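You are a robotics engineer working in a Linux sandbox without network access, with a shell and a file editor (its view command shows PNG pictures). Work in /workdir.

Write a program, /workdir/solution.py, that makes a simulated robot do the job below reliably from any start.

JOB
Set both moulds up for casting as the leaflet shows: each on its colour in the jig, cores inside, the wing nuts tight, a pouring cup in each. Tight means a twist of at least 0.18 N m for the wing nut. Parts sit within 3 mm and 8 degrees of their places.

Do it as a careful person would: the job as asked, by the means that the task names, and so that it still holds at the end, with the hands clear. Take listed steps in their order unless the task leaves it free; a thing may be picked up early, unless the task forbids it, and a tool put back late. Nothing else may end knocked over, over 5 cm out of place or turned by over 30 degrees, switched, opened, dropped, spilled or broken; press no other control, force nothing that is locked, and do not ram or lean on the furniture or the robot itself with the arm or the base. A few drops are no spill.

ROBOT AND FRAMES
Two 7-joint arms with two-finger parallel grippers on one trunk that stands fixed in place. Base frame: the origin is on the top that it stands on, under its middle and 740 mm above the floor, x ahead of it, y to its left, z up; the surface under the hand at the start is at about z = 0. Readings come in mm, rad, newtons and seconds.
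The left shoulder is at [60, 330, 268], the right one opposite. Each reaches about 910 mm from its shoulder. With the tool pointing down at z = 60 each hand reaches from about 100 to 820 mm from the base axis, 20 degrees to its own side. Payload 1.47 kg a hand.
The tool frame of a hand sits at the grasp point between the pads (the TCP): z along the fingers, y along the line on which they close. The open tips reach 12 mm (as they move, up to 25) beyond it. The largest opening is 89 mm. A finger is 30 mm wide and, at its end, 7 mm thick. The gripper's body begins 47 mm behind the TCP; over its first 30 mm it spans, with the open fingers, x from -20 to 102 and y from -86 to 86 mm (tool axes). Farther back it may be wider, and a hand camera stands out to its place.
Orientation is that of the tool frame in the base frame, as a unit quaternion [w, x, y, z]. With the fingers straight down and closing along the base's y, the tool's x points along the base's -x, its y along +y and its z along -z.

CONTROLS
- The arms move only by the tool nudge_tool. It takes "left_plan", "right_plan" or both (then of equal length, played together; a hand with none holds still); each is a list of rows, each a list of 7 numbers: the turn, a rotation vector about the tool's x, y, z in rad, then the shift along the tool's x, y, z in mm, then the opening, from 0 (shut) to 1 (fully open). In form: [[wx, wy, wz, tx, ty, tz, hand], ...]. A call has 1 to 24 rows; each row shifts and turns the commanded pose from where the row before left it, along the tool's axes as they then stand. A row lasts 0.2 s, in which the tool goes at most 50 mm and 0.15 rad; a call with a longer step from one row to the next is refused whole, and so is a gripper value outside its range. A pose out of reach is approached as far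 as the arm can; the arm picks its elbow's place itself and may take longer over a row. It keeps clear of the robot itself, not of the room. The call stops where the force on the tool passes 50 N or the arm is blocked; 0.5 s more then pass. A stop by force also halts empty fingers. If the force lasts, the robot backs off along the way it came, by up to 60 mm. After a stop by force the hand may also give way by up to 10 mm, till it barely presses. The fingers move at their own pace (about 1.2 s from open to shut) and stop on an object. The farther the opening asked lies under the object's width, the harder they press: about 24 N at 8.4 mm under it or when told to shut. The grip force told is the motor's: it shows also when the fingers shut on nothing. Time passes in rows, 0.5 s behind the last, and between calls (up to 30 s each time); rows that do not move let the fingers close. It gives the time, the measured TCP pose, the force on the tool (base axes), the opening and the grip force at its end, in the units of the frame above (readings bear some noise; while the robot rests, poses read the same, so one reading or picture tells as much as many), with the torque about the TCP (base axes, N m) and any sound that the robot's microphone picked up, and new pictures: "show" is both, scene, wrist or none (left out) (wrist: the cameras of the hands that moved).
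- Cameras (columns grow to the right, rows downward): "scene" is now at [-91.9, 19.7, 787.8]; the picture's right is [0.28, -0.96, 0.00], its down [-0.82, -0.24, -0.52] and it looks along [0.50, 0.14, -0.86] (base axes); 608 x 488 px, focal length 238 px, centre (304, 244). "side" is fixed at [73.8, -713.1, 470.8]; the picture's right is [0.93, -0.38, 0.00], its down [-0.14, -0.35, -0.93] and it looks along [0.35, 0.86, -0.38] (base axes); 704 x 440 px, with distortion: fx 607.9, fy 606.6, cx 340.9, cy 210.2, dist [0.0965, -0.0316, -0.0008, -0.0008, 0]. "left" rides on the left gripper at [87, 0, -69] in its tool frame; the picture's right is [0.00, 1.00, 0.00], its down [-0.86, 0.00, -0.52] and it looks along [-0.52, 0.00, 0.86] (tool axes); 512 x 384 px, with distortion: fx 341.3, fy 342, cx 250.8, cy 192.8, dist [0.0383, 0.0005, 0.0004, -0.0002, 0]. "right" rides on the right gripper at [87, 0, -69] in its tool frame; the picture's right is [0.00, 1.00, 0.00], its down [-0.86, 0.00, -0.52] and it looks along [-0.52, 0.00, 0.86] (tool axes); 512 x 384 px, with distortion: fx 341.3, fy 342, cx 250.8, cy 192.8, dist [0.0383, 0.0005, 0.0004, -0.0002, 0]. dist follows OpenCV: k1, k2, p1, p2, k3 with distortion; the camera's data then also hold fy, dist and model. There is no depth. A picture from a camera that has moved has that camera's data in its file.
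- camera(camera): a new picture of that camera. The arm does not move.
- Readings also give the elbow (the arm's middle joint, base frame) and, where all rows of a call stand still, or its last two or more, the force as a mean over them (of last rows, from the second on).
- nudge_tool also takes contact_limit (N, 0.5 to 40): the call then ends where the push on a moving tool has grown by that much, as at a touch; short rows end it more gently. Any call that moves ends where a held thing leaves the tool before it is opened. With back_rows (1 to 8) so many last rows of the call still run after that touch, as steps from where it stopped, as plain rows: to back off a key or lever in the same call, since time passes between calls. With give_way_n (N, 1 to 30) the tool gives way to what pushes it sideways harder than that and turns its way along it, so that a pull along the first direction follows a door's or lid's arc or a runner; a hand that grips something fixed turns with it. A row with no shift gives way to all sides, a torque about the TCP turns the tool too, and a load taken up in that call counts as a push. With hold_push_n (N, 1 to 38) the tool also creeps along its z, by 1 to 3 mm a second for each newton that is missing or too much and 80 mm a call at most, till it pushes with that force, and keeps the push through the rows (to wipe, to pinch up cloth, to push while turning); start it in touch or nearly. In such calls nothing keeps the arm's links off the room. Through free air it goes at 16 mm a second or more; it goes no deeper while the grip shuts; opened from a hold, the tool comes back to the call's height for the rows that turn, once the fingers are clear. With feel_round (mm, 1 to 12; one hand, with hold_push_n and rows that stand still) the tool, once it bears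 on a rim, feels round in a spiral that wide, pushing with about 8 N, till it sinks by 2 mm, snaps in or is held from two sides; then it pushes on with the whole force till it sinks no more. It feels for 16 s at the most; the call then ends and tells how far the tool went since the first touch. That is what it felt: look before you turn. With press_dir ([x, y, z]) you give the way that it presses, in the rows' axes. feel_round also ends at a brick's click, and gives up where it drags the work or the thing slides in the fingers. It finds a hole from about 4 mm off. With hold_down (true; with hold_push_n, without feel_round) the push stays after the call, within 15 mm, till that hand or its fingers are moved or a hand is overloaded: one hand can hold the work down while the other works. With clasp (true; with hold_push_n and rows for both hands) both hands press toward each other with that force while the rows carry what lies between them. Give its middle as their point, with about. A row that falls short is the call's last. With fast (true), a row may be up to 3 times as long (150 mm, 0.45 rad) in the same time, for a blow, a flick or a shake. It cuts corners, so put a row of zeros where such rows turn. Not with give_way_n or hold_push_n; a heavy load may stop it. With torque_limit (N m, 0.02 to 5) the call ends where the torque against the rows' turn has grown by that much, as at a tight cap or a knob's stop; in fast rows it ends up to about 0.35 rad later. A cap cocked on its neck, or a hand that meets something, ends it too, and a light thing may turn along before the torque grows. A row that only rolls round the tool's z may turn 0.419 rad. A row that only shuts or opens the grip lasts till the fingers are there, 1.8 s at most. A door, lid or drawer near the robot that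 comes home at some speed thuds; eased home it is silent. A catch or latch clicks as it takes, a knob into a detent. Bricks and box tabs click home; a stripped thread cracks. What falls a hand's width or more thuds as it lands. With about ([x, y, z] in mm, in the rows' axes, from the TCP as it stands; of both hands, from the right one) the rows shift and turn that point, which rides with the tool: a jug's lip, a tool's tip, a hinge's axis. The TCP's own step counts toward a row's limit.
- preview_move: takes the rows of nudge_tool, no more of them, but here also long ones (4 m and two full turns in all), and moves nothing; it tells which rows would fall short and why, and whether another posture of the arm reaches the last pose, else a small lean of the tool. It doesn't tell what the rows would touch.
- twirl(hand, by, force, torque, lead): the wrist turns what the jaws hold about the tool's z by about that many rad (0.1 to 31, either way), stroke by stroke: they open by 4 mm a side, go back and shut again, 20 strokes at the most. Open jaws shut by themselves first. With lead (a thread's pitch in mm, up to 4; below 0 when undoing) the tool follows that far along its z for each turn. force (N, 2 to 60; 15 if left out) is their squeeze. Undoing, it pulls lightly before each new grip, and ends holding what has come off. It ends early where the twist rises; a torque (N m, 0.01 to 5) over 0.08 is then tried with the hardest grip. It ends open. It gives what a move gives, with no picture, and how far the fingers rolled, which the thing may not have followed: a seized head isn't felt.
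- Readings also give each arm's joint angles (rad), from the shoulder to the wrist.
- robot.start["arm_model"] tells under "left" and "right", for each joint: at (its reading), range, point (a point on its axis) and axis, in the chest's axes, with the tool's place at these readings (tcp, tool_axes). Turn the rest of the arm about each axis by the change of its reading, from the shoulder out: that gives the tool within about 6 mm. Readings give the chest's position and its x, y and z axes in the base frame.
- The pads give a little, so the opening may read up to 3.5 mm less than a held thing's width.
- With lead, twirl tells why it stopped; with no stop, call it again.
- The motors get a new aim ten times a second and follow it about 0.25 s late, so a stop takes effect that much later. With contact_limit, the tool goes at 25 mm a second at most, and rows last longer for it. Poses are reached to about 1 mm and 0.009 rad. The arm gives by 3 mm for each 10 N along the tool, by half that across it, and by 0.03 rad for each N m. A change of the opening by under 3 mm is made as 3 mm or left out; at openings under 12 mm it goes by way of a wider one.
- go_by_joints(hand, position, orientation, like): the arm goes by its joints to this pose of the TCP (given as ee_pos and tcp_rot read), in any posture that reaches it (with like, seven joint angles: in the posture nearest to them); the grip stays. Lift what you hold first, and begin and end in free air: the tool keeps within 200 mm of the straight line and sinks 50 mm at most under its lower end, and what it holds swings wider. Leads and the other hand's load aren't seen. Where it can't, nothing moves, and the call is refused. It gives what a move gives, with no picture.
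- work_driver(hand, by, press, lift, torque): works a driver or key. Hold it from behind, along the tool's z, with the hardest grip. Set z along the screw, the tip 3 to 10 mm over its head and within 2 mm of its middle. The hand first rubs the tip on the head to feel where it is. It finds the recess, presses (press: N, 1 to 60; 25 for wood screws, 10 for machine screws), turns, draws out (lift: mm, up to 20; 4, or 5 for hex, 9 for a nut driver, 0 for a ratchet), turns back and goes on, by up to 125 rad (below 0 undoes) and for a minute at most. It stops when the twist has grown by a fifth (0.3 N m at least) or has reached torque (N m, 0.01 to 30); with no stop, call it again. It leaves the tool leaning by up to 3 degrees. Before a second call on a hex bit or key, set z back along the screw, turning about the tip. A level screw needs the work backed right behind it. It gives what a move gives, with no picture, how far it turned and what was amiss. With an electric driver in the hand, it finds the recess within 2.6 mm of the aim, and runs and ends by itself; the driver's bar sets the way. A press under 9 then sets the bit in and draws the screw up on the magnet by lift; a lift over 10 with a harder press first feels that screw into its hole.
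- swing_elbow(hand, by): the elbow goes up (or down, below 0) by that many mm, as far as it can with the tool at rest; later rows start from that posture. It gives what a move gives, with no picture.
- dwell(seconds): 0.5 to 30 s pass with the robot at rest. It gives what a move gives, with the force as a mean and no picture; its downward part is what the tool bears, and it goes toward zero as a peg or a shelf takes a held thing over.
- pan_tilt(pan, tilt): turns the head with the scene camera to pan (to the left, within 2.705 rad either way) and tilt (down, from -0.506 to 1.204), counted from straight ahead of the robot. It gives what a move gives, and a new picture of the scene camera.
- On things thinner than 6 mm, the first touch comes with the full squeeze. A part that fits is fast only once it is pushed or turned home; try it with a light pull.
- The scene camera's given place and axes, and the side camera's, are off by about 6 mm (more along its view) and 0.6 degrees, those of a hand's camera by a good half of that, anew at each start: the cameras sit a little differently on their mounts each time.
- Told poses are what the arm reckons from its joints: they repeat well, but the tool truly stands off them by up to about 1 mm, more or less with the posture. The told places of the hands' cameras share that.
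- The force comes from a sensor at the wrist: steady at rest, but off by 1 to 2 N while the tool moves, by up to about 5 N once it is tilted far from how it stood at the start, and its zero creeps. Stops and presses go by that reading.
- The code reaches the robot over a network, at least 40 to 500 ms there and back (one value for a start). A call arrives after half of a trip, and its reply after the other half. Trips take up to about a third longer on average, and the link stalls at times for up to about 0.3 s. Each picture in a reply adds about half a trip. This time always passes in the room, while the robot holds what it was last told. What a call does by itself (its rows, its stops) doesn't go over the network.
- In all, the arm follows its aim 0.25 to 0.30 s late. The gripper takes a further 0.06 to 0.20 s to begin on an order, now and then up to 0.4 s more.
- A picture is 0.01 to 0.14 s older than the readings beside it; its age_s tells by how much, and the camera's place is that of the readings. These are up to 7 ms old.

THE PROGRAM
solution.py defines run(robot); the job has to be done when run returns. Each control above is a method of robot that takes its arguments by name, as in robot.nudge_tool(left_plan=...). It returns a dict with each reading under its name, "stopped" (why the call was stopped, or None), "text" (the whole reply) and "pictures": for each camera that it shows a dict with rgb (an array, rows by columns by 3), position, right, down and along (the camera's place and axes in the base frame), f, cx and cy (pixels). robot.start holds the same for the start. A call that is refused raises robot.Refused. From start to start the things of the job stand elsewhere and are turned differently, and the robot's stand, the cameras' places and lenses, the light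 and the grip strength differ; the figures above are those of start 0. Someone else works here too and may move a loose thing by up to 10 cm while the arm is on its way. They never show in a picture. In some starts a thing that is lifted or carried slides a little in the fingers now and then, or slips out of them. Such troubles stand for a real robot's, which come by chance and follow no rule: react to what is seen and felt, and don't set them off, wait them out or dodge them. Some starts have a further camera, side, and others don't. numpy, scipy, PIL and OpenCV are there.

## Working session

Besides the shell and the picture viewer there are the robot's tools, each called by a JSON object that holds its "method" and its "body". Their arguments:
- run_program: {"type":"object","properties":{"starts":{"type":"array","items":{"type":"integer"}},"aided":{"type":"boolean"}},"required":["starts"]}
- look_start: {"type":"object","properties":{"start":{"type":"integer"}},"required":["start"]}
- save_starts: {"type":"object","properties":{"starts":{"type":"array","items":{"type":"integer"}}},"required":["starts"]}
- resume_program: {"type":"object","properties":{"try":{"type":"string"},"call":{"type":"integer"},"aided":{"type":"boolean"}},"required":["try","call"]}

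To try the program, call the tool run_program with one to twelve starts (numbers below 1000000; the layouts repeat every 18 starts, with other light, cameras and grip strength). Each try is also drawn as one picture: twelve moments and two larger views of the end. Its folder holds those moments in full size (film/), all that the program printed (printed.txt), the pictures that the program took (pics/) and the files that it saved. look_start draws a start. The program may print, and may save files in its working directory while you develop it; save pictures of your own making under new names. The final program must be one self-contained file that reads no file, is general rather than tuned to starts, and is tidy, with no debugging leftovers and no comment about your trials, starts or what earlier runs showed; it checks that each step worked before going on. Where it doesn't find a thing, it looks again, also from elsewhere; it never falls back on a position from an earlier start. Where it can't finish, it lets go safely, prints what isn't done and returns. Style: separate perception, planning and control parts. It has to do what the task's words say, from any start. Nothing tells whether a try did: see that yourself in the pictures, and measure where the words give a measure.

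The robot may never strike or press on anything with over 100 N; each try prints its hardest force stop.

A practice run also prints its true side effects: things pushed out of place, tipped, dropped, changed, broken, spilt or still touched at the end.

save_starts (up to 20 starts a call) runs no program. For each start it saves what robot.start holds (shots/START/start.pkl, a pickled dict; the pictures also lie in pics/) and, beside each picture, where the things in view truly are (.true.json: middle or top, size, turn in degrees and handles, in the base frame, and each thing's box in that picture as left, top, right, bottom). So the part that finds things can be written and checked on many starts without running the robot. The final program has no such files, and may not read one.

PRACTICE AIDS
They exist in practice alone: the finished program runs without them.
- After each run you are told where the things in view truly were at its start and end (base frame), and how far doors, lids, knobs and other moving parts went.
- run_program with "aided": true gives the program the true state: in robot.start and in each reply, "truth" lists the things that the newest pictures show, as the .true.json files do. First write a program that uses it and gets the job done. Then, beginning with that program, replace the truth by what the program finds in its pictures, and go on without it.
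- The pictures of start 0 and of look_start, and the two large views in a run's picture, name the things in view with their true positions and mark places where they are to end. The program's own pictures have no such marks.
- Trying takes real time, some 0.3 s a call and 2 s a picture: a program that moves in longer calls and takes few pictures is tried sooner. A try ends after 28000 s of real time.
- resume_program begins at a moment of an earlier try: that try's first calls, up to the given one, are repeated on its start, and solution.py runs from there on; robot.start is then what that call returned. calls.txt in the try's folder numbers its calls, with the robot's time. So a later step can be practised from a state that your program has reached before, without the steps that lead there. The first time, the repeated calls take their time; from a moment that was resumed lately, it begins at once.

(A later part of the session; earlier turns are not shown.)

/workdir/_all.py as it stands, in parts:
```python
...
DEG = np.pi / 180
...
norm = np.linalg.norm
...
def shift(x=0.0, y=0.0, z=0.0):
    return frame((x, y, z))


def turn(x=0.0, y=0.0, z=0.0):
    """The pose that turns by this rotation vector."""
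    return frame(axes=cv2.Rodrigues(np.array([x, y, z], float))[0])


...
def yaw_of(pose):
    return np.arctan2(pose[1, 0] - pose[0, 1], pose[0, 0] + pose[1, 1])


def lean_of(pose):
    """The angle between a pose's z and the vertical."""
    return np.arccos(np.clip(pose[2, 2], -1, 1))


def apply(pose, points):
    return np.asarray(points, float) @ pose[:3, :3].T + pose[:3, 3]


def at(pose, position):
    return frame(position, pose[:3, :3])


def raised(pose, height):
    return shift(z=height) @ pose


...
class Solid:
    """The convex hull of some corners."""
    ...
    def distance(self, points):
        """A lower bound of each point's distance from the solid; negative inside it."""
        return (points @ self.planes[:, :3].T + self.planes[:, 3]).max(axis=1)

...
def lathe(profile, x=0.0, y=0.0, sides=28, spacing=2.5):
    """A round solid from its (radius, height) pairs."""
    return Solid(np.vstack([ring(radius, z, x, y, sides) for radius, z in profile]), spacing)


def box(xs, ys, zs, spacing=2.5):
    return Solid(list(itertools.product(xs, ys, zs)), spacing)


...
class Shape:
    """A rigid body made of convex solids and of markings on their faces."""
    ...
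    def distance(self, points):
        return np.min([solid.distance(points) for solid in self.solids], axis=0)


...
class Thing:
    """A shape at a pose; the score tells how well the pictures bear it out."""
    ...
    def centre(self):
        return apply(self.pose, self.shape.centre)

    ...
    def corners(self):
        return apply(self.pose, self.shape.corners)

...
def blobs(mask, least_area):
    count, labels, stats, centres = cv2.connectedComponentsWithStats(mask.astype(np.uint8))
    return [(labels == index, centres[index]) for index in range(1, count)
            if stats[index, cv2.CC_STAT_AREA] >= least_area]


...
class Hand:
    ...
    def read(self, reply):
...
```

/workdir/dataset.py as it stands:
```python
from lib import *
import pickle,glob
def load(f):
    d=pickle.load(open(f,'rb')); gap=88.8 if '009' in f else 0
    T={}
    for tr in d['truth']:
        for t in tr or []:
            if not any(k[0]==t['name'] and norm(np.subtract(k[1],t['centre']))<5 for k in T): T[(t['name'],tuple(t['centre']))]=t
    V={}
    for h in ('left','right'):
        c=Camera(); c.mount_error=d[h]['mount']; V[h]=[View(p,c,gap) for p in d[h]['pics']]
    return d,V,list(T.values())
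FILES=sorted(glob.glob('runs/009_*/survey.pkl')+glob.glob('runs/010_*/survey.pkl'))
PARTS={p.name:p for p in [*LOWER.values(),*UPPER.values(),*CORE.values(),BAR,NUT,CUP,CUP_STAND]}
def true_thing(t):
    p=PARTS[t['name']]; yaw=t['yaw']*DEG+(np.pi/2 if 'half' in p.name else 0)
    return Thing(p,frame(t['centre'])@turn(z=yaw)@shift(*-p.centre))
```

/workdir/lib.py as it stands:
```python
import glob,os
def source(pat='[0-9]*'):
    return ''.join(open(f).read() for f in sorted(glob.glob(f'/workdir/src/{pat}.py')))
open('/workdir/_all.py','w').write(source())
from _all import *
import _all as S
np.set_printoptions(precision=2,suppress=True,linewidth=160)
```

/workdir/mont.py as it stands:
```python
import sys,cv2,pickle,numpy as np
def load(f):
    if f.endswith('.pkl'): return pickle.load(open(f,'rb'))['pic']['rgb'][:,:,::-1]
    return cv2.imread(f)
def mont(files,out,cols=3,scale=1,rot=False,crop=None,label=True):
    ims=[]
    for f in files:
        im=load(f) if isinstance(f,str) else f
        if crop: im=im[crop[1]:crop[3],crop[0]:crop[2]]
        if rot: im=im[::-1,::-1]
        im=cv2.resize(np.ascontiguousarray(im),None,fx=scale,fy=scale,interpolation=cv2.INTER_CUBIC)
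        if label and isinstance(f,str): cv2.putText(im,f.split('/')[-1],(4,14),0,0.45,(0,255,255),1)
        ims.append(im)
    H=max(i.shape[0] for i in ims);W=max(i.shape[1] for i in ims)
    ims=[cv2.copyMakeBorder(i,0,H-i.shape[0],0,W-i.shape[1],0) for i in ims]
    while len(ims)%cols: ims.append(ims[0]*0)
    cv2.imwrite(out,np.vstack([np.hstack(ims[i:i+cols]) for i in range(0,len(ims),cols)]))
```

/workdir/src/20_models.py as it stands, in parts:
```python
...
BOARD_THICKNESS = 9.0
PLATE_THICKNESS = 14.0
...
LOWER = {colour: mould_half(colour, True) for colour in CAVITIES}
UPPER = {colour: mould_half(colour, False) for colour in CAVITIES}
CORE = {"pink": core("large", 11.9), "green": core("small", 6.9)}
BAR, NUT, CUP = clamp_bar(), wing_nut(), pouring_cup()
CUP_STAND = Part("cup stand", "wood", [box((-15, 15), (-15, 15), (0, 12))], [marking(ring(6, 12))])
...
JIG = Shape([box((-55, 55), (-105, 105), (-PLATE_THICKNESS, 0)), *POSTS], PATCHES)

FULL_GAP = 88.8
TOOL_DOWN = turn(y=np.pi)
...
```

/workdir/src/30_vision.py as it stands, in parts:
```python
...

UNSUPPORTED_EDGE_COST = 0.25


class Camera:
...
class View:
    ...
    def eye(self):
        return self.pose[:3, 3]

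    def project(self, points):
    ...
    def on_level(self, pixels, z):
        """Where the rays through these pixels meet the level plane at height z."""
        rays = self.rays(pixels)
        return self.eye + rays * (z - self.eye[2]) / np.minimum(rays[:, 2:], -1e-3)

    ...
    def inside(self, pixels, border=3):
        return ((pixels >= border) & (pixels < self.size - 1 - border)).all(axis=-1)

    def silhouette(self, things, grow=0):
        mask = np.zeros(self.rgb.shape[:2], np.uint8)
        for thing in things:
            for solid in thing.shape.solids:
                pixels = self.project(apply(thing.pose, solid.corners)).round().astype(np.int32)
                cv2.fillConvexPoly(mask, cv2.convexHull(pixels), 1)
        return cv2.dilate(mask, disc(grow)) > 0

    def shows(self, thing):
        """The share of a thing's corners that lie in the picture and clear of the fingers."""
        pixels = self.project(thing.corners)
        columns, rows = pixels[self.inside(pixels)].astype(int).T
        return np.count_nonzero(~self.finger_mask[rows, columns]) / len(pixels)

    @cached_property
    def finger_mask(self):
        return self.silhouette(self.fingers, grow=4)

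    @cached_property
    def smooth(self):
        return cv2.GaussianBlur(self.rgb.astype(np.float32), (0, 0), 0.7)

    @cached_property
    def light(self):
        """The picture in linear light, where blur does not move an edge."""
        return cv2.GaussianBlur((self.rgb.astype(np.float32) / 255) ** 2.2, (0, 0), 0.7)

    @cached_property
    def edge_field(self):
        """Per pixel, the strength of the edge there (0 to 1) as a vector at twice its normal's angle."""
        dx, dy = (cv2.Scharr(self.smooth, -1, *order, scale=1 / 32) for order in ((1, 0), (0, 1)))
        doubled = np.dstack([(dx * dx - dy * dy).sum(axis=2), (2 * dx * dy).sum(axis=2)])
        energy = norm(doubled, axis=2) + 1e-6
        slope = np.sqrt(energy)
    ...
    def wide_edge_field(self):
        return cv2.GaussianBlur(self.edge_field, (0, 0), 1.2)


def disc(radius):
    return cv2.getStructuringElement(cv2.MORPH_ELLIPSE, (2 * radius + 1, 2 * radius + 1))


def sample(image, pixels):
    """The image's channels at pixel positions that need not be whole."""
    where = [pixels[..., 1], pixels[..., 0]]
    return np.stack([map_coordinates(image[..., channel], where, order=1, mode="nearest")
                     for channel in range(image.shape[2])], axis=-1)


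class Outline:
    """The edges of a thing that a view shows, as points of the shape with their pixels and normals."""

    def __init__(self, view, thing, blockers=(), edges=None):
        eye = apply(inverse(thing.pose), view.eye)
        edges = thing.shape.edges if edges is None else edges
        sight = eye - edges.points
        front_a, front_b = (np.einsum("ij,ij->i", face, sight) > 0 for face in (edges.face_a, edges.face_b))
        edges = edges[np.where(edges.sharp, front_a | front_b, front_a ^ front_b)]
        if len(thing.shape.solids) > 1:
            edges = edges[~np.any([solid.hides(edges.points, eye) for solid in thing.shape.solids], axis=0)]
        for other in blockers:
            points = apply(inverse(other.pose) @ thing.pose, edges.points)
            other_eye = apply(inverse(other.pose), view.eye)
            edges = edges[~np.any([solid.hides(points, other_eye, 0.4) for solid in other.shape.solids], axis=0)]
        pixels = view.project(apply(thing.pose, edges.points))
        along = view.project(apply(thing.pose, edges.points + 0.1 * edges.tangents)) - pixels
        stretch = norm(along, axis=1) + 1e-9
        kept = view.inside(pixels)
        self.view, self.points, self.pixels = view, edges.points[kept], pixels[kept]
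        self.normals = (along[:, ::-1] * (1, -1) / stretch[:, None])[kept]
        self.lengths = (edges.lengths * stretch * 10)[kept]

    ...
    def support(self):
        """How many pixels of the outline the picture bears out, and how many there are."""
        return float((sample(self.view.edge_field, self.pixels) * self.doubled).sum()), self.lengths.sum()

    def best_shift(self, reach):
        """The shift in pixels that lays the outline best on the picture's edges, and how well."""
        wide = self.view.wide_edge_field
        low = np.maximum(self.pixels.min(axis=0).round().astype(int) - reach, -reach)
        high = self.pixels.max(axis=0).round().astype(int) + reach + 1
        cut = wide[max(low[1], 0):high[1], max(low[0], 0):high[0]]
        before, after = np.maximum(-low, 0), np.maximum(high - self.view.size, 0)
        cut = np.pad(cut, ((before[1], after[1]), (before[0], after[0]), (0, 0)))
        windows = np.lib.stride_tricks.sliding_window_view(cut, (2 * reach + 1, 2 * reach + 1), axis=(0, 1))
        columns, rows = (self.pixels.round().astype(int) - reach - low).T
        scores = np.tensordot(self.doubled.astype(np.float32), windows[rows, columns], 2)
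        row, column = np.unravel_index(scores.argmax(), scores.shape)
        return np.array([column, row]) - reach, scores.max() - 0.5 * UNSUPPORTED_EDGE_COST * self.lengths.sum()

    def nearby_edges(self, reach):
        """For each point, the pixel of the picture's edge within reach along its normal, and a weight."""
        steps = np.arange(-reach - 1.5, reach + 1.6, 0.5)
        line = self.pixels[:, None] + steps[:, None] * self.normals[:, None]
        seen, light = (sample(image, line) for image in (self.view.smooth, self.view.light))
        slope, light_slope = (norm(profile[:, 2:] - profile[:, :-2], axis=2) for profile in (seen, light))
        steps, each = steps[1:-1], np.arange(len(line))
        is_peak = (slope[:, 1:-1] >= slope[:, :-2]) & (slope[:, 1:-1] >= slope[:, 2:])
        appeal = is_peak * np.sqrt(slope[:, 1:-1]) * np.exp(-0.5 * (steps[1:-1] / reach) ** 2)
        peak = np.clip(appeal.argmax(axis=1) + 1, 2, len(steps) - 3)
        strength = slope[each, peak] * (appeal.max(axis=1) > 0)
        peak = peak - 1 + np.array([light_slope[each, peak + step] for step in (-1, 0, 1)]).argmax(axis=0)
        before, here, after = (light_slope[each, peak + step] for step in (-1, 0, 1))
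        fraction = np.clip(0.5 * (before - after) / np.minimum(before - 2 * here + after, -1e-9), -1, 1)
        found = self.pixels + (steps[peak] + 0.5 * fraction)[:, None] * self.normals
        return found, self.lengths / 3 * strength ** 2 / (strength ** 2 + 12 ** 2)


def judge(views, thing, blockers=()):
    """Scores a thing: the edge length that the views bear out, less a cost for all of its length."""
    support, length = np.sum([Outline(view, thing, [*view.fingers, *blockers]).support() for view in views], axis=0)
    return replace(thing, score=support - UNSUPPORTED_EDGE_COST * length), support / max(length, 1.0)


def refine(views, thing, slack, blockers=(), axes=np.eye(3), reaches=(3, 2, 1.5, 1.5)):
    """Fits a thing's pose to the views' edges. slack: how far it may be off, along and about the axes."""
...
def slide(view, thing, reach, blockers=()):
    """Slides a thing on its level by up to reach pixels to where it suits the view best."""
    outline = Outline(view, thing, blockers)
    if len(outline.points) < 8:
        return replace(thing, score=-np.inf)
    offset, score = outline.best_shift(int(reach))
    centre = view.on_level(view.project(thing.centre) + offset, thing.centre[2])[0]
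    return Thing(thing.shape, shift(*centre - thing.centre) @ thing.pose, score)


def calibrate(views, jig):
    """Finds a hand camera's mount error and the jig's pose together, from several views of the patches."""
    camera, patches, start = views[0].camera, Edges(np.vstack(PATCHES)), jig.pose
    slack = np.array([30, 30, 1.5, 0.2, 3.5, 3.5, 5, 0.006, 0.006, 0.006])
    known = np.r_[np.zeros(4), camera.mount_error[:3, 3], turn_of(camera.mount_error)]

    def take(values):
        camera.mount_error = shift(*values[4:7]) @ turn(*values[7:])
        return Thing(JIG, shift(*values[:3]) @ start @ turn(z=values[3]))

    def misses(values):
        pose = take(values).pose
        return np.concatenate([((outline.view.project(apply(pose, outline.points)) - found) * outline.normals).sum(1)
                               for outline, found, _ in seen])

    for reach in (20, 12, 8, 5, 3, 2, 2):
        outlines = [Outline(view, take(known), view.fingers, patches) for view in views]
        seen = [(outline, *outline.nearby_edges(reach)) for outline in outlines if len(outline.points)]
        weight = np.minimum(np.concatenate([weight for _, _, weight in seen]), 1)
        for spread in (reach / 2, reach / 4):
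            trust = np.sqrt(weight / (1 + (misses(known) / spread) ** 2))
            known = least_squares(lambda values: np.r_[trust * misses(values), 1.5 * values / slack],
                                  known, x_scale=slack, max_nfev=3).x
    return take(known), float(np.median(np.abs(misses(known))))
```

```bash
cd /workdir && python - <<'E'
s=open('src/20_models.py').read()
s=s.replace('''FULL_GAP = 88.8''','''BOARD = Shape([box((-135, 185), (-400, 400), (-PLATE_THICKNESS - BOARD_THICKNESS, -PLATE_THICKNESS), 8)])

# The leaflet's frame sits on the middle of its lower edge; it leans back along x.
LEAFLET_WIDTH, LEAFLET_SLOPE = 420.0, 32 * DEG
LEAFLET = Shape([Solid([(x, side * LEAFLET_WIDTH / 2, z) for side in (1, -1)
                        for x, z in ((0, 0), (265 * np.tan(LEAFLET_SLOPE), 265), (193, 0))], 6)])

TABLE = Thing(Shape([box((-500, 1200), (-1200, 1200), (-50, 0), 1000)]))
ROBOT_FOOT = Shape([lathe([(64, 0), (64, 16)], sides=16, spacing=10),
                    lathe([(48, 0), (48, 330)], sides=16, spacing=15)])

FULL_GAP = 88.8''')
open('src/20_models.py','w').write(s)

s=open('src/30_vision.py').read()
s=s.replace('''    @cached_property
    def light(self):''','''    @cached_property
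    def colours(self):
        """A mask for each colour of the set, told apart after taking out the camera's cast."""
        red, green, blue = np.moveaxis(np.log(self.smooth * self.camera.grey.mean() / self.camera.grey + 4), 2, 0)
        warm, cool = red - green, blue - green
        grey = (np.abs(warm) < 0.09) & (np.abs(cool + 0.03) < 0.12)
        return {"green": (warm < -0.18) & (cool < -0.08), "pink": (warm + cool > 0.28) & (warm > 0.2),
                "brass": cool < -0.42, "wood": (warm > 0.07) & (cool < -0.15), "grey": grey,
                "paper": grey & (green > np.log(self.camera.grey.mean()) + 0.35), "blue": cool - warm > 0.25}

    @cached_property
    def light(self):''')
s=s.replace('''    def shows(self, thing):
        """The share of a thing's corners that lie in the picture and clear of the fingers."""
        pixels = self.project(thing.corners)
        columns, rows = pixels[self.inside(pixels)].astype(int).T
        return np.count_nonzero(~self.finger_mask[rows, columns]) / len(pixels)
''','''    def read(self, mask, points):
        """For each point: 1 where it lies on the mask, 0 where off it, and NaN where it can't be seen."""
        pixels = self.project(points)
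        columns, rows = np.moveaxis(np.clip(pixels.round().astype(int), 0, self.size - 1), -1, 0)
        return np.where(self.inside(pixels) & ~self.finger_mask[rows, columns], mask[rows, columns], np.nan)

    def shows(self, thing):
        """The share of a thing's corners that lie in the picture and clear of the fingers."""
        return np.isfinite(self.read(self.finger_mask, thing.corners)).mean()
''')
open('src/30_vision.py','w').write(s)
E
cat > src/36_parts.py <<'E'


def board_grey(views, jig):
    """The colour that the black board has in one camera's views."""
    spots = apply(jig.pose, [(x, y, -PLATE_THICKNESS) for x in range(-120, 180, 12) for y in range(-380, 390, 12)])
    seen = [sample(view.smooth, view.project(spots)[np.isfinite(view.read(view.finger_mask, spots))])
            for view in views]
    return np.median(np.vstack(seen), axis=0)


def find_leaflet(views, jig):
    """Places the leaflet so that there is paper just inside its lower and side edges, and none outside."""
    def border(inset):
        across = LEAFLET_WIDTH / 2 - inset
        flat = [(inset, y) for y in np.linspace(-across, across, 20)]
        flat += [(up, side * across) for up in range(20, 140, 20) for side in (1, -1)]
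        return np.array([(up * np.sin(LEAFLET_SLOPE), y, up * np.cos(LEAFLET_SLOPE)) if up > 0 else (up, y, 0)
                         for up, y in flat])

    def paper(poses, points):
        spots = np.array([apply(pose, points) for pose in poses])
        return np.nansum([view.read(view.colours["paper"], spots) - 0.5 for view in views], axis=(0, 2))

    best = at(jig.pose, (*apply(jig.pose, (260, 0, 0))[:2], 0))
    for step, counts in ((14, (6, 14, 2)), (5, (3, 4, 3)), (1.5, (3, 4, 3))):
        poses = [best @ shift(step * x, step * y) @ turn(z=step * yaw / 210)
                 for x, y, yaw in itertools.product(*(range(-count, count + 1) for count in counts))]
        best = poses[np.argmax(paper(poses, border(step + 1)) - paper(poses, border(-step - 1)))]
    return Thing(LEAFLET, best)


def find_cloth(views):
    """The space that looks blue from all sides, as one obstacle per heap."""
    cell = 12
    grid = np.moveaxis(np.mgrid[0:800:cell, -1000:1000:cell, cell:160:cell], 0, -1)
    votes = np.array([view.read(view.colours["blue"], grid) for view in views])
    filled = np.cumprod((np.nansum(votes, axis=0) >= 2) & ~(votes == 0).any(axis=0), axis=2) > 0
    heaps = [grid[filled & blob[..., None]] for blob, _ in blobs(filled[..., 0], 25)]
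    return [Thing(Shape([Solid(np.vstack([heap, heap * (1, 1, 0)]), 20)])) for heap in heaps]


def resting(part, rest, yaw, spot):
    """A part in one of its rests, with its centre over a spot of the surface that bears it."""
    pose = turn(z=yaw) @ rest @ shift(*-part.centre)
    return Thing(part, shift(*spot) @ raised(pose, -apply(pose, part.corners)[:, 2].min()))


def ground_under(position, supports):
    """The spot under a position on the highest of the supports there."""
    heights = np.arange(80.0, -1, -1)
    line = np.c_[np.tile(position[:2], (len(heights), 1)), heights - 0.5]
    solid = np.any([support.distance(line) < 0 for support in supports], axis=0)
    return np.r_[position[:2], heights[solid.argmax()] if solid.any() else 0]


def seeds(view, colour, spacing, known):
    """Pixels spread over the patches of a colour that no known thing accounts for."""
    scale = view.focal[0] / view.eye[2]
    mask = view.colours[colour] & ~view.finger_mask & ~view.silhouette(known, grow=2)
    if colour in ("grey", "wood"):
        round_about = cv2.medianBlur(view.rgb, 2 * int((30 if colour == "grey" else 60) * scale) + 1)
        mask &= np.abs(np.log((view.smooth + 15) / (round_about + 15.0))).max(axis=2) > 0.3
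    density = cv2.GaussianBlur(mask.astype(np.float32), (0, 0), spacing * scale / 3)
    least = 25 / (2 * np.pi * (spacing / 3) ** 2)
    pixels = []
    while density.max() > least:
        row, column = np.unravel_index(density.argmax(), density.shape)
        pixels.append(np.array([column, row], float))
        cv2.circle(density, (int(column), int(row)), int(1.5 * spacing * scale), 0, -1)
    return pixels


def colour_share(views, thing, blockers=()):
    """How much of a part's silhouette has the part's colour."""
    masks = [(view, view.silhouette([thing]) & ~view.finger_mask & ~view.silhouette(blockers)) for view in views]
    matching = sum(view.colours[thing.shape.colour][mask].sum() for view, mask in masks)
    return matching / max(1, sum(mask.sum() for _, mask in masks))


def identify(views, view, pixel, part, reach, supports, blockers):
    """The poses of a part that fit the views best, from a seed pixel in one of them."""
    spot = ground_under(view.on_level(pixel, 20)[0], supports)
    found = []
    for rest in part.rests:
        span = 2 * np.pi if abs(rest[2, 2]) < 0.99 else 0.01 if part.is_round else np.pi
        guesses = [resting(part, rest, yaw, spot) for yaw in np.arange(0, span, 5 / part.radius)]
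        offset = view.on_level(pixel, guesses[0].centre[2])[0] - guesses[0].centre
        guesses = [slide(view, Thing(part, shift(*offset) @ guess.pose), 2 + reach * view.scale(spot), view.fingers)
                   for guess in guesses]
        found += sorted(guesses, key=lambda guess: -guess.score)[:2]
    found = sorted((guess for guess in found if guess.score > 0), key=lambda guess: -guess.score)[:4]
    near = sorted(views, key=lambda other: -other.shows(found[0]) * other.scale(spot))[:5] if found else []
    return [fitted for guess in found for fitted in [fit_loose(near, guess, blockers)] if fitted.score > 0]


def fit_loose(views, guess, blockers, reaches=(3, 2, 1.5)):
    """Fits a part that rests somewhere. Its score is 0 unless both edges and colour bear it out."""
    tilt = 0.1 if guess.shape.radius > 30 else 0.02
    thing = refine(views, guess, (8, 8, 2, tilt, tilt, 0.2), blockers, reaches=reaches)
    sound = judge(views, thing, blockers)[1] > 0.33 and colour_share(views, thing, blockers) > 0.45
    return thing if sound else replace(thing, score=0)


def overlap(first, second):
    cores = [thing.centre + 0.6 * (thing.corners - thing.centre) for thing in (first, second)]
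    return min(first.distance(cores[1]).min(), second.distance(cores[0]).min()) < 0


def find_parts(views, parts, known, supports, within):
    """Finds parts of the given kinds in one camera's views, at spots that the test `within` accepts."""
    found = []
    for colour in dict.fromkeys(part.colour for part in parts):
        kinds = [part for part in parts if part.colour == colour]
        spacing = min(part.radius for part in kinds) * 0.6 + 2
        starts = [(view, pixel) for view in views for pixel in seeds(view, colour, spacing, known + found)]
        tried, guesses = [], []
        for view, pixel in sorted(starts, key=lambda start: norm(start[1] - start[0].middle)):
            spot = view.on_level(pixel, 20)[0]
            if within(spot) and sum(norm(spot - other) < 1.5 * spacing for other in tried) < 2:
                tried.append(spot)
                guesses += [guess for part in kinds for guess in
                            identify(views, view, pixel, part, 0.4 * part.radius + 2, supports, known + found)]
        found += distinct(guesses, found)
    return found


def distinct(things, taken=()):
    """The best things that overlap neither each other nor those already taken."""
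    kept = []
    for thing in sorted(things, key=lambda thing: -thing.score):
        if not any(overlap(thing, other) for other in [*taken, *kept]):
            kept.append(thing)
    return kept
E
cat > t_det.py <<'E'
from dataset import *
import time,sys
sel=[f for f in FILES if not sys.argv[1:] or any(f'start{a}/' in f for a in sys.argv[1:])]
for f in sel:
    d,V,T=load(f); t0=time.time(); jig=Thing(JIG,d['left']['jig']); board=Thing(BOARD,jig.pose)
    for h in V: V[h][0].camera.grey=board_grey(V[h],jig)
    allv=V['left'][7:]+V['right'][7:]
    leaf=find_leaflet(allv,jig); t1=time.time(); cloth=find_cloth(allv); t2=time.time()
    L=[t for t in T if 'leaflet' in t['name']][0]
    feet=[Thing(ROBOT_FOOT,shift(x,y)) for x,y in ((60,330),(60,-330),(0,0))]
    known=[jig,leaf,*feet]
    within=lambda p:board.distance(np.array([[p[0],p[1],5]]))[0]<130
    found=[]
    for h in V: found+=find_parts(V[h][7:]+V[h][:1],[*LOWER.values(),*UPPER.values(),BAR,CUP_STAND,*CORE.values(),CUP,NUT],known,[board,jig],within)
    found=distinct(found)
    print(f[5:16],'leaf',(leaf.centre-L['centre']).round(),round(yaw_of(leaf.pose)/DEG-90-L['yaw'],1),'cloth',[(c.corners.min(0)-jig.pose[:3,3]).round().tolist()+[c.corners[:,2].max()] for c in cloth],'t',round(t1-t0),round(t2-t1),round(time.time()-t2))
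    used=[];ok=[]
    for t in T:
        if t['name'] in PARTS:
            m=[x for x in found if x.shape.name==t['name'] and norm(x.centre-t['centre'])<8]
            if not m: print('   MISSED',t['name'],t['centre'],t['tilt']); continue
            x=m[0]; used.append(x); e=norm(x.centre-t['centre']); dl=lean_of(x.pose)/DEG-t['tilt']
            ok.append(round(x.score))
            if e>2 or abs(dl)>5: print('   off',t['name'],(x.centre-t['centre']).round(1),round(dl),t['tilt'],round(x.score))
    print('   scores',ok,'extra',[(x.shape.name,(x.centre-jig.pose[:3,3]).round().tolist(),round(x.score)) for x in found if x not in used])
E
python t_det.py 1 19 29
```

```text
009_start1/ leaf [-0.  1. -1.] 0.2 cloth [[43.0, 447.0, -23.0, np.float64(156.0)]] t 0 0 187
   off lower green mould half [-0.8 -1.  -1.8] 0 0 267
   off small brass core [ 0.3 -1.8 -3.5] 179 0 59
   MISSED small brass core [472.0, 38.0, 7.0] 90
   off large brass core [ 0.7  0.1 -2.7] 178 0 230
   MISSED wing nut [144.0, 266.0, 20.0] 0
   MISSED wing nut [203.0, -448.0, 7.0] 98
   scores [267, 364, 59, 571, 405, 230, 1287, 121, 135] extra [('clamp bar', [238.0, -98.0, -21.0], 280), ('clamp bar', [238.0, 73.0, -20.0], 189), ('cup stand', [87.0, -305.0, -8.0], 185), ('cup stand', [87.0, 305.0, -9.0], 172), ('pouring cup', [166.0, 271.0, 2.0], 21)]
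010_start19 leaf [ 1.  2. -1.] 0.0 cloth [[42.0, 447.0, -23.0, np.float64(156.0)]] t 0 0 153
   MISSED small brass core [472.0, 38.0, 7.0] 90
   off large brass core [ 0.6 -0.2 -3. ] 179 0 165
   MISSED wing nut [144.0, 266.0, 20.0] 0
   MISSED wing nut [203.0, -448.0, 7.0] 98
   scores [272, 198, 52, 354, 258, 165, 1076, 71, 172] extra [('clamp bar', [237.0, -135.0, -21.0], 185), ('clamp bar', [238.0, 103.0, -20.0], 151), ('clamp bar', [242.0, -136.0, -11.0], 118), ('cup stand', [85.0, 305.0, -8.0], 116), ('cup stand', [85.0, -304.0, -8.0], 101)]
010_start29 leaf [ 0. -4. -0.] 0.2 cloth [[41.0, 447.0, -24.0, np.float64(156.0)]] t 0 0 157
   off upper green mould half [-1.4  1.   1.1] 0 0 74
   MISSED large brass core [522.0, -282.0, 12.0] 90
   scores [599, 74, 55, 68, 439, 318, 1293, 111, 240, 58, 125] extra [('clamp bar', [237.0, -112.0, -23.0], 361), ('cup stand', [86.0, -305.0, -8.0], 156), ('cup stand', [84.0, 304.0, -7.0], 118), ('clamp bar', [216.0, 120.0, -29.0], 108), ('clamp bar', [-166.0, -137.0, -18.0], 60), ('pouring cup', [288.0, 271.0, -8.0], 4)]
```

```bash
cd /workdir && python - <<'E'
s=open('src/30_vision.py').read()
s=s.replace('''        for other in blockers:
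            points''','''        for other in (other for other in blockers if may_hide(other, thing, view.eye)):
            points''')
s=s.replace('''class Outline:''','''def may_hide(blocker, thing, eye):
    """A quick test by bounding spheres."""
    sight, offset = thing.centre - eye, blocker.centre - eye
    share = np.clip(offset @ sight / (sight @ sight), 0, 1)
    return norm(offset - share * sight) < blocker.shape.radius + thing.shape.radius


class Outline:''')
open('src/30_vision.py','w').write(s)
E
python -m cProfile -s cumtime t_det.py 19 | grep -v '^$' | cut -c1-150 | sed -n '1,48p' | grep -v -e importlib -e 'built-in method builtins.exec' -e '<module>'
```

```text
010_start19 leaf [ 1.  2. -1.] 0.0 cloth [[42.0, 447.0, -23.0, np.float64(156.0)]] t 1 0 160
   MISSED small brass core [472.0, 38.0, 7.0] 90
   off large brass core [ 0.6 -0.2 -3. ] 179 0 165
   MISSED wing nut [144.0, 266.0, 20.0] 0
   MISSED wing nut [203.0, -448.0, 7.0] 98
   scores [272, 198, 52, 354, 258, 165, 1076, 71, 172] extra [('clamp bar', [237.0, -135.0, -21.0], 185), ('clamp bar', [238.0, 103.0, -20.0], 151), (
         39401793 function calls (39382179 primitive calls) in 161.969 seconds
   Ordered by: cumulative time
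   ncalls  tottime  percall  cumtime  percall filename:lineno(function)
        2    0.021    0.011  159.995   79.998 _all.py:748(find_parts)
      776    0.318    0.000  158.798    0.205 _all.py:719(identify)
    31950    0.668    0.000  109.395    0.003 _all.py:575(slide)
    31841   18.364    0.001   69.069    0.002 _all.py:507(best_shift)
    52700    4.413    0.000   64.806    0.001 _all.py:478(__init__)
      832    0.013    0.000   46.897    0.056 _all.py:735(fit_loose)
    31841    9.203    0.000   43.317    0.001 numeric.py:1002(tensordot)
      832    0.852    0.001   39.266    0.047 _all.py:545(refine)
   500320   21.607    0.000   37.459    0.000 _all.py:131(hides)
   167432   33.842    0.000   33.842    0.000 {method 'reshape' of 'numpy.ndarray' objects}
  1539429   18.591    0.000   18.591    0.000 {method 'reduce' of 'numpy.ufunc' objects}
     1664    0.049    0.000   13.106    0.008 _all.py:539(judge)
   190945    6.894    0.000   10.677    0.000 _all.py:372(project)
    10360    1.368    0.000   10.027    0.001 _all.py:521(nearby_edges)
   583716    0.314    0.000    8.753    0.000 {method 'max' of 'numpy.ndarray' objects}
   583757    0.189    0.000    8.439    0.000 _methods.py:41(_amax)
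   597823    0.297    0.000    8.257    0.000 {method 'min' of 'numpy.ndarray' objects}
   597864    0.177    0.000    7.961    0.000 _methods.py:45(_amin)
    29066    0.164    0.000    7.383    0.000 _all.py:461(sample)
    78878    0.316    0.000    6.938    0.000 _interpolation.py:374(map_coordinates)
    31080    0.017    0.000    6.841    0.000 _all.py:525(<genexpr>)
   131500    0.199    0.000    6.060    0.000 _all.py:486(<genexpr>)
    78878    5.564    0.000    5.564    0.000 {built-in method scipy.ndimage._nd_image.geometric_transform}
   250580    1.671    0.000    5.447    0.000 _all.py:468(may_hide)
  1010251    3.601    0.000    3.794    0.000 _all.py:55(apply)
   214692    1.617    0.000    3.336    0.000 _linalg.py:557(inv)
   656018    0.671    0.000    3.237    0.000 fromnumeric.py:2241(clip)
    31841    0.481    0.000    3.117    0.000 _arraypad_impl.py:544(pad)
   375408    1.199    0.000    3.040    0.000 _linalg.py:2623(norm)
    34707    0.269    0.000    2.696    0.000 _all.py:389(on_level)
   687863    0.386    0.000    2.650    0.000 fromnumeric.py:51(_wrapfunc)
    34707    0.452    0.000    2.308    0.000 _all.py:384(rays)
   617996    0.278    0.000    2.130    0.000 _all.py:202(centre)
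    90425    1.595    0.000    2.077    0.000 _index_tricks_impl.py:344(__getitem__)
   656018    1.514    0.000    1.575    0.000 _methods.py:98(_clip)
   230371    1.348    0.000    1.553    0.000 shape_base.py:380(stack)
```

```bash
cd /workdir && rm -f m1.png && cat > t_seed.py <<'E'
from dataset import *
from mont import mont
import sys
f=[f for f in FILES if f'start{sys.argv[1]}/' in f][0]
d,V,T=load(f); jig=Thing(JIG,d['left']['jig']); board=Thing(BOARD,jig.pose)
for h in V: V[h][0].camera.grey=board_grey(V[h],jig)
allv=V['left'][7:]+V['right'][7:]
leaf=find_leaflet(allv,jig)
known=[jig,leaf,*[Thing(ROBOT_FOOT,shift(x,y)) for x,y in ((60,330),(60,-330),(0,0))]]
ims=[]
for v in [allv[k] for k in map(int,sys.argv[2:])]:
    im=v.rgb[...,::-1].copy()
    im[v.silhouette(known,2)|v.finger_mask]//=3
    for c,sp,col in (('green',31,(0,255,0)),('pink',31,(255,0,255)),('wood',15,(0,0,255)),('brass',10,(0,255,255)),('grey',15,(255,255,0))):
        for p in seeds(v,c,sp,known): cv2.circle(im,tuple(map(int,p)),3,col,1)
    ims.append(im)
mont(ims,'m1.png',cols=3,rot=True)
E
python t_seed.py 1 0 1 4 6 9 10
```

```text
(no output)
```

View /workdir/m1.png

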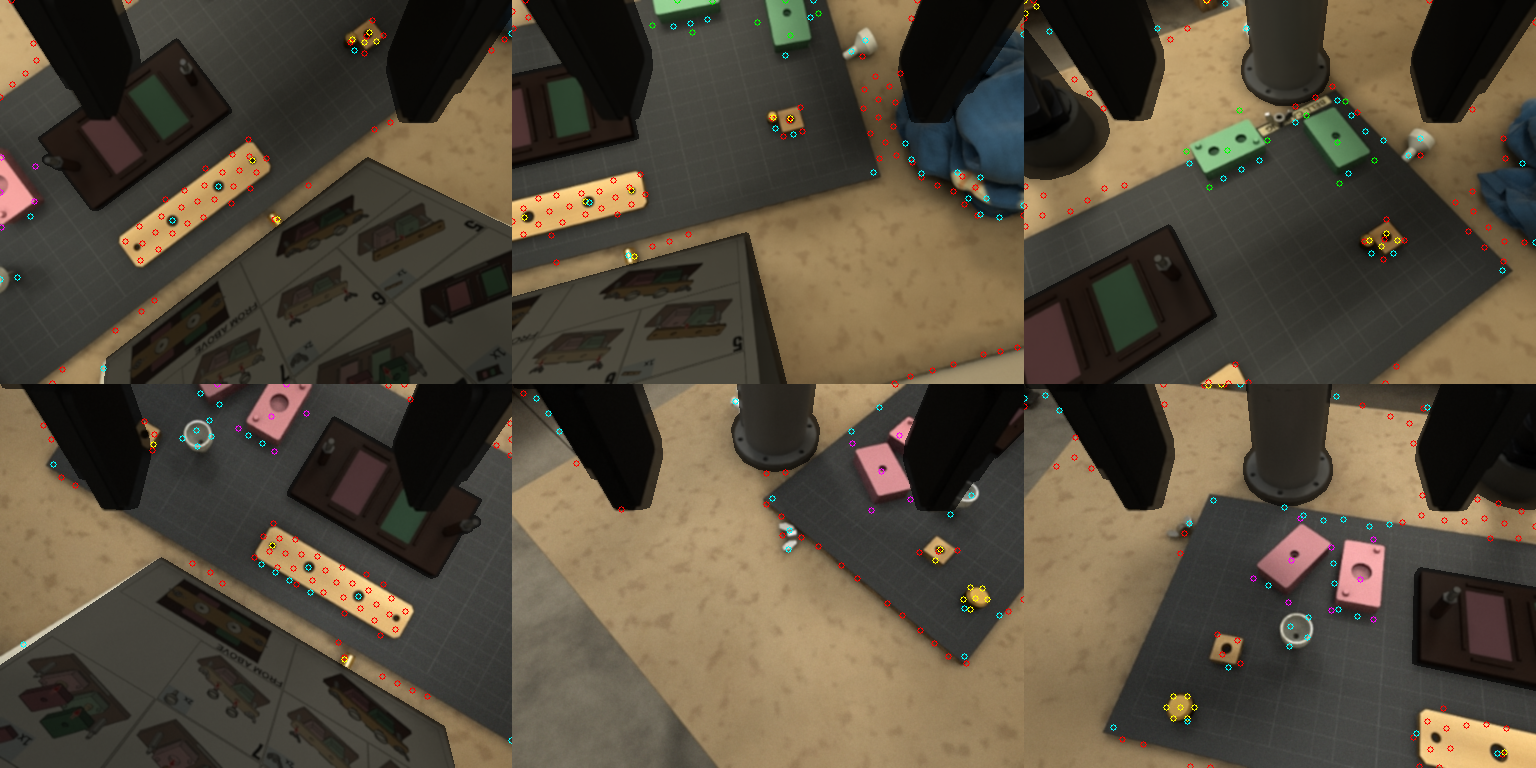

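```bash
cd /workdir && python - <<'E'
s=open('src/30_vision.py').read()
s=s.replace('''        for other in (other for other in blockers if may_hide(other, thing, view.eye)):
''','''        at_hand = norm(thing.centre - view.tool[:3, 3]) < thing.shape.radius + 60
        for other in [other for other in blockers if may_hide(other, thing, view.eye)] + view.fingers * int(at_hand):
''')
s=s.replace('''        kept = view.inside(pixels)
        self.view,''','''        kept = view.inside(pixels) if at_hand else view.clear(pixels)
        self.view,''')
s=s.replace("[*view.fingers, *blockers]","blockers").replace("Outline(view, take(known), view.fingers, patches)","Outline(view, take(known), edges=patches)")
i=s.index("    def best_shift"); j=s.index("    def nearby_edges")
s=s[:i]+'''    def best_shift(self, reach):
        """The shift in pixels that lays the outline best on the picture's edges, and how well."""
        pixels = self.pixels.round().astype(int)
        low, high = pixels.min(axis=0), pixels.max(axis=0) + 1
        pattern = np.zeros((*(high - low)[::-1], 2), np.float32)
        np.add.at(pattern, tuple((pixels - low).T[::-1]), self.doubled)
        (left, top), (right, bottom) = low - reach + SEARCH_BORDER, high + reach + SEARCH_BORDER
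        scores = cv2.matchTemplate(self.view.wide_edge_field[top:bottom, left:right], pattern, cv2.TM_CCORR)
        _, best, _, offset = cv2.minMaxLoc(scores)
        return np.array(offset) - reach, best - 0.5 * UNSUPPORTED_EDGE_COST * self.lengths.sum()

'''+s[j:]
s=s.replace("return cv2.GaussianBlur(self.edge_field, (0, 0), 1.2)","return cv2.copyMakeBorder(cv2.GaussianBlur(self.edge_field, (0, 0), 1.2), *[SEARCH_BORDER] * 4, 0)")
s=s.replace("UNSUPPORTED_EDGE_COST = 0.25\n","UNSUPPORTED_EDGE_COST = 0.25\nSEARCH_BORDER = 80\n")
s=s.replace("outline.best_shift(int(reach))","outline.best_shift(int(min(reach, SEARCH_BORDER)))")
i=s.index("    def read(self"); j=s.index("    @cached_property\n    def finger_mask")
s=s[:i]+'''    def lookup(self, mask, pixels):
        columns, rows = np.moveaxis(np.clip(pixels.round().astype(int), 0, self.size - 1), -1, 0)
        return mask[rows, columns]

    def clear(self, pixels):
        return self.inside(pixels) & ~self.lookup(self.finger_mask, pixels)

    def read(self, mask, points):
        """For each point: 1 where it lies on the mask, 0 where off it, and NaN where it can't be seen."""
        pixels = self.project(points)
        return np.where(self.clear(pixels), self.lookup(mask, pixels), np.nan)

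    def shows(self, thing):
        """The share of a thing's corners that lie in the picture and clear of the fingers."""
        return self.clear(self.project(thing.corners)).mean()

'''+s[j:]
s=s.replace('''"wood": (warm > 0.07) & (cool < -0.15), "grey": grey,''','''"wood": (warm > 0.07) & (cool < -0.28), "grey": grey,''')
open('src/30_vision.py','w').write(s)

s=open('src/36_parts.py').read()
s=s.replace("view.project(spots)[np.isfinite(view.read(view.finger_mask, spots))])\n            for view in views]","pixels[view.clear(pixels)]) for view in views for pixels in [view.project(spots)]]")
i=s.index("def seeds("); j=s.index("def colour_share")
s=s[:i]+'''def seeds(view, part, known, board):
    """Pixels in the middle of the patches that have a part's colour and that no known thing accounts for."""
    scale = view.focal[0] / view.eye[2]
    mask = view.colours[part.colour] & ~view.finger_mask & ~view.silhouette(known, grow=2)
    if part.colour in ("grey", "wood"):
        round_about = cv2.medianBlur(view.rgb, 2 * int(min(2 * part.radius, 60) * scale) + 1).sum(axis=2)
        brighter = view.smooth.sum(axis=2) > (1.35 if part.colour == "grey" else 1.1) * round_about + 10
        mask &= brighter | (~view.silhouette([board], grow=2) if part.colour == "grey" else False)
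    least_area = max(0.04 * part.radius ** 2, 0.1 * part.radius ** 2 * (part.radius > 30)) * scale ** 2
    joined = cv2.morphologyEx(mask.astype(np.uint8), cv2.MORPH_CLOSE, disc(int(4 * scale)))
    pixels = []
    for blob, centre in blobs(joined, least_area):
        points = np.argwhere(blob)[:, ::-1]
        pixels.append(centre)
        for _ in range(4):
            points = points[norm(points - pixels[-1], axis=1) > 1.1 * part.radius * scale]
            if len(points) > 2 * least_area:
                far = points[norm(points - pixels[-1], axis=1).argmax()]
                pixels.append(points[norm(points - far, axis=1) < 1.2 * part.radius * scale].mean(axis=0))
    return pixels


'''+s[j:]
s=s.replace("2 + reach * view.scale(spot), view.fingers)","2 + reach * view.scale(spot))")
i=s.index("def find_parts("); j=s.index("def distinct")
s=s[:i]+'''def find_parts(views, parts, known, board, supports, within):
    """Finds parts of the given kinds in one camera's views, at spots that the test `within` accepts."""
    found = []
    for _, kinds in itertools.groupby(parts, key=lambda part: (part.colour, part.radius > 30)):
        kinds, tried, guesses = list(kinds), [], []
        starts = [(view, pixel) for view in views for pixel in seeds(view, kinds[0], known + found, board)]
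        for view, pixel in sorted(starts, key=lambda start: norm(start[1] - start[0].middle)):
            spot = view.on_level(pixel, 20)[0]
            if within(spot) and sum(norm(spot - other) < 0.6 * kinds[0].radius + 5 for other in tried) < 2:
                tried.append(spot)
                guesses += [guess for part in kinds for guess in
                            identify(views, view, pixel, part, 0.4 * part.radius + 2, supports, known + found)]
        found += distinct(guesses, found + [thing for thing in known if thing not in supports])
    return found


'''+s[j:]
open('src/36_parts.py','w').write(s)
s=open('t_det.py').read()
s=s.replace("[*LOWER.values(),*UPPER.values(),BAR,CUP_STAND,*CORE.values(),CUP,NUT],known,[board,jig]","[LOWER['pink'],UPPER['pink'],LOWER['green'],UPPER['green'],BAR,CUP_STAND,*CORE.values(),CUP,NUT],known,board,[board,jig]")
s=s.replace("[(c.corners.min(0)-jig.pose[:3,3]).round().tolist()+[c.corners[:,2].max()] for c in cloth]","len(cloth)")
s=s.replace("for x in found if x not in used]","for x in found if x not in used and not (x.shape is CUP_STAND and norm(abs(x.centre-jig.pose[:3,3])-(85,305,8))<4)]")
open('t_det.py','w').write(s)
E
(python t_det.py 1 19 29 > a.txt & python t_det.py 12 20 22 > b.txt; wait; cat a.txt b.txt)
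```

```text
009_start1/ leaf [-0.  1. -1.] 0.2 cloth 1 t 0 0 18
   off lower green mould half [-0.8 -1.  -1.8] 0 0 265
   off small brass core [ 0.5 -1.7 -3.3] 180 0 56
   MISSED small brass core [472.0, 38.0, 7.0] 90
   off large brass core [ 0.7  0.  -2.6] 178 0 231
   MISSED wing nut [144.0, 266.0, 20.0] 0
   MISSED wing nut [203.0, -448.0, 7.0] 98
   scores [265, 364, 56, 571, 402, 231, 1286, 121, 127] extra []
010_start19 leaf [ 1.  2. -1.] 0.0 cloth 1 t 0 0 15
   MISSED small brass core [472.0, 38.0, 7.0] 90
   off large brass core [ 0.3 -0.1 -3. ] 179 0 163
   MISSED wing nut [144.0, 266.0, 20.0] 0
   MISSED wing nut [203.0, -448.0, 7.0] 98
   scores [272, 187, 52, 343, 247, 163, 1076, 69, 173] extra []
010_start29 leaf [ 0. -4. -0.] 0.2 cloth 1 t 0 0 15
   off upper green mould half [-1.4  1.   1.1] 0 0 74
   MISSED large brass core [522.0, -282.0, 12.0] 90
   scores [520, 74, 55, 68, 432, 310, 1291, 111, 245, 56, 125] extra [('pouring cup', [271.0, 233.0, -12.0], 12)]
009_start12 leaf [ 2. -5. -0.] -0.4 cloth 1 t 0 0 17
   off small brass core [ 1.2 -0.5 -1.6] 1 0 36
   off small brass core [ 0.6  1.4 -4.8] 180 0 91
   off large brass core [-0.2 -0.5 -4. ] 177 0 127
   MISSED wing nut [199.0, 547.0, 20.0] 0
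   off wing nut [ 1.1 -0.6 -3.3] 1 0 72
   scores [170, 420, 36, 91, 509, 455, 127, 1354, 237, 223, 72] extra [('wing nut', [124.0, -347.0, -3.0], 3)]
010_start20 leaf [ 1. -2. -0.] -0.1 cloth 1 t 0 0 14
   MISSED large brass core [288.0, -300.0, 12.0] 90
   MISSED wing nut [194.0, 453.0, 20.0] 0
   scores [199, 303, 55, 90, 613, 418, 1427, 197, 224, 58] extra [('wing nut', [262.0, -266.0, -15.0], 3)]
010_start22 leaf [ 2.  2. -0.] -0.1 cloth 1 t 0 0 15
   off small brass core [-0.  -0.1 -3.4] 179 0 86
   off large brass core [ 0.2  0.1 -2.4] 178 0 195
   MISSED wing nut [193.0, 370.0, 20.0] 0
   MISSED wing nut [284.0, -355.0, 20.0] 0
   scores [285, 65, 72, 86, 368, 334, 195, 1356, 210, 161] extra []
```

```bash
cd /workdir && rm -f m1.png && cat >> dataset.py <<'E'
def crop(v,point,half=30,size=150,things=(),mask=None):
    c=v.project(np.array(point,float)); r=half*v.scale(np.array(point,float)); k=size/(2*r)
    M=np.array([[k,0,size/2-k*c[0]],[0,k,size/2-k*c[1]]])
    src=v.rgb[...,::-1].copy()
    if mask is not None: src=np.dstack([mask*255]*3).astype(np.uint8)
    im=cv2.warpAffine(src,M,(size,size),flags=cv2.INTER_CUBIC)
    for th in things:
        for p in Outline(v,th).pixels@M[:,:2].T+M[:,2]: cv2.circle(im,tuple(p.round().astype(int)),0,(0,0,255),-1)
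    return im
def get(start):
    d,V,T=load([f for f in FILES if f'start{start}/' in f][0]); jig=Thing(JIG,d['left']['jig'])
    for h in V: V[h][0].camera.grey=board_grey(V[h],jig)
    return d,V,T,jig
E
python - <<'E'
from dataset import *
from mont import mont
ims=[]
for s,p,col in ((1,(472,38,7),'brass'),(29,(522,-282,12),'brass'),(20,(288,-300,12),'brass'),(1,(420,-361,19),'brass'),(1,(144,266,20),'grey'),(1,(203,-448,7),'grey'),(22,(193,370,20),'grey'),(22,(284,-355,20),'grey')):
    d,V,T,jig=get(s); P=np.array(p,float)
    vs=[v for h in V for v in V[h][7:] if v.clear(v.project(P+np.array([[15,15,0],[-15,-15,0],[15,-15,0],[-15,15,0]]))).all()]
    vs=sorted(vs,key=lambda v:norm(v.eye-P))[:4]
    row=[]
    for v in vs: row+=[crop(v,P),crop(v,P,mask=v.colours[col])]
    ims+=row+[np.zeros((150,150,3),np.uint8)]*(8-len(row))
mont(ims,'m1.png',cols=8)
E
```

```text
(no output)
```

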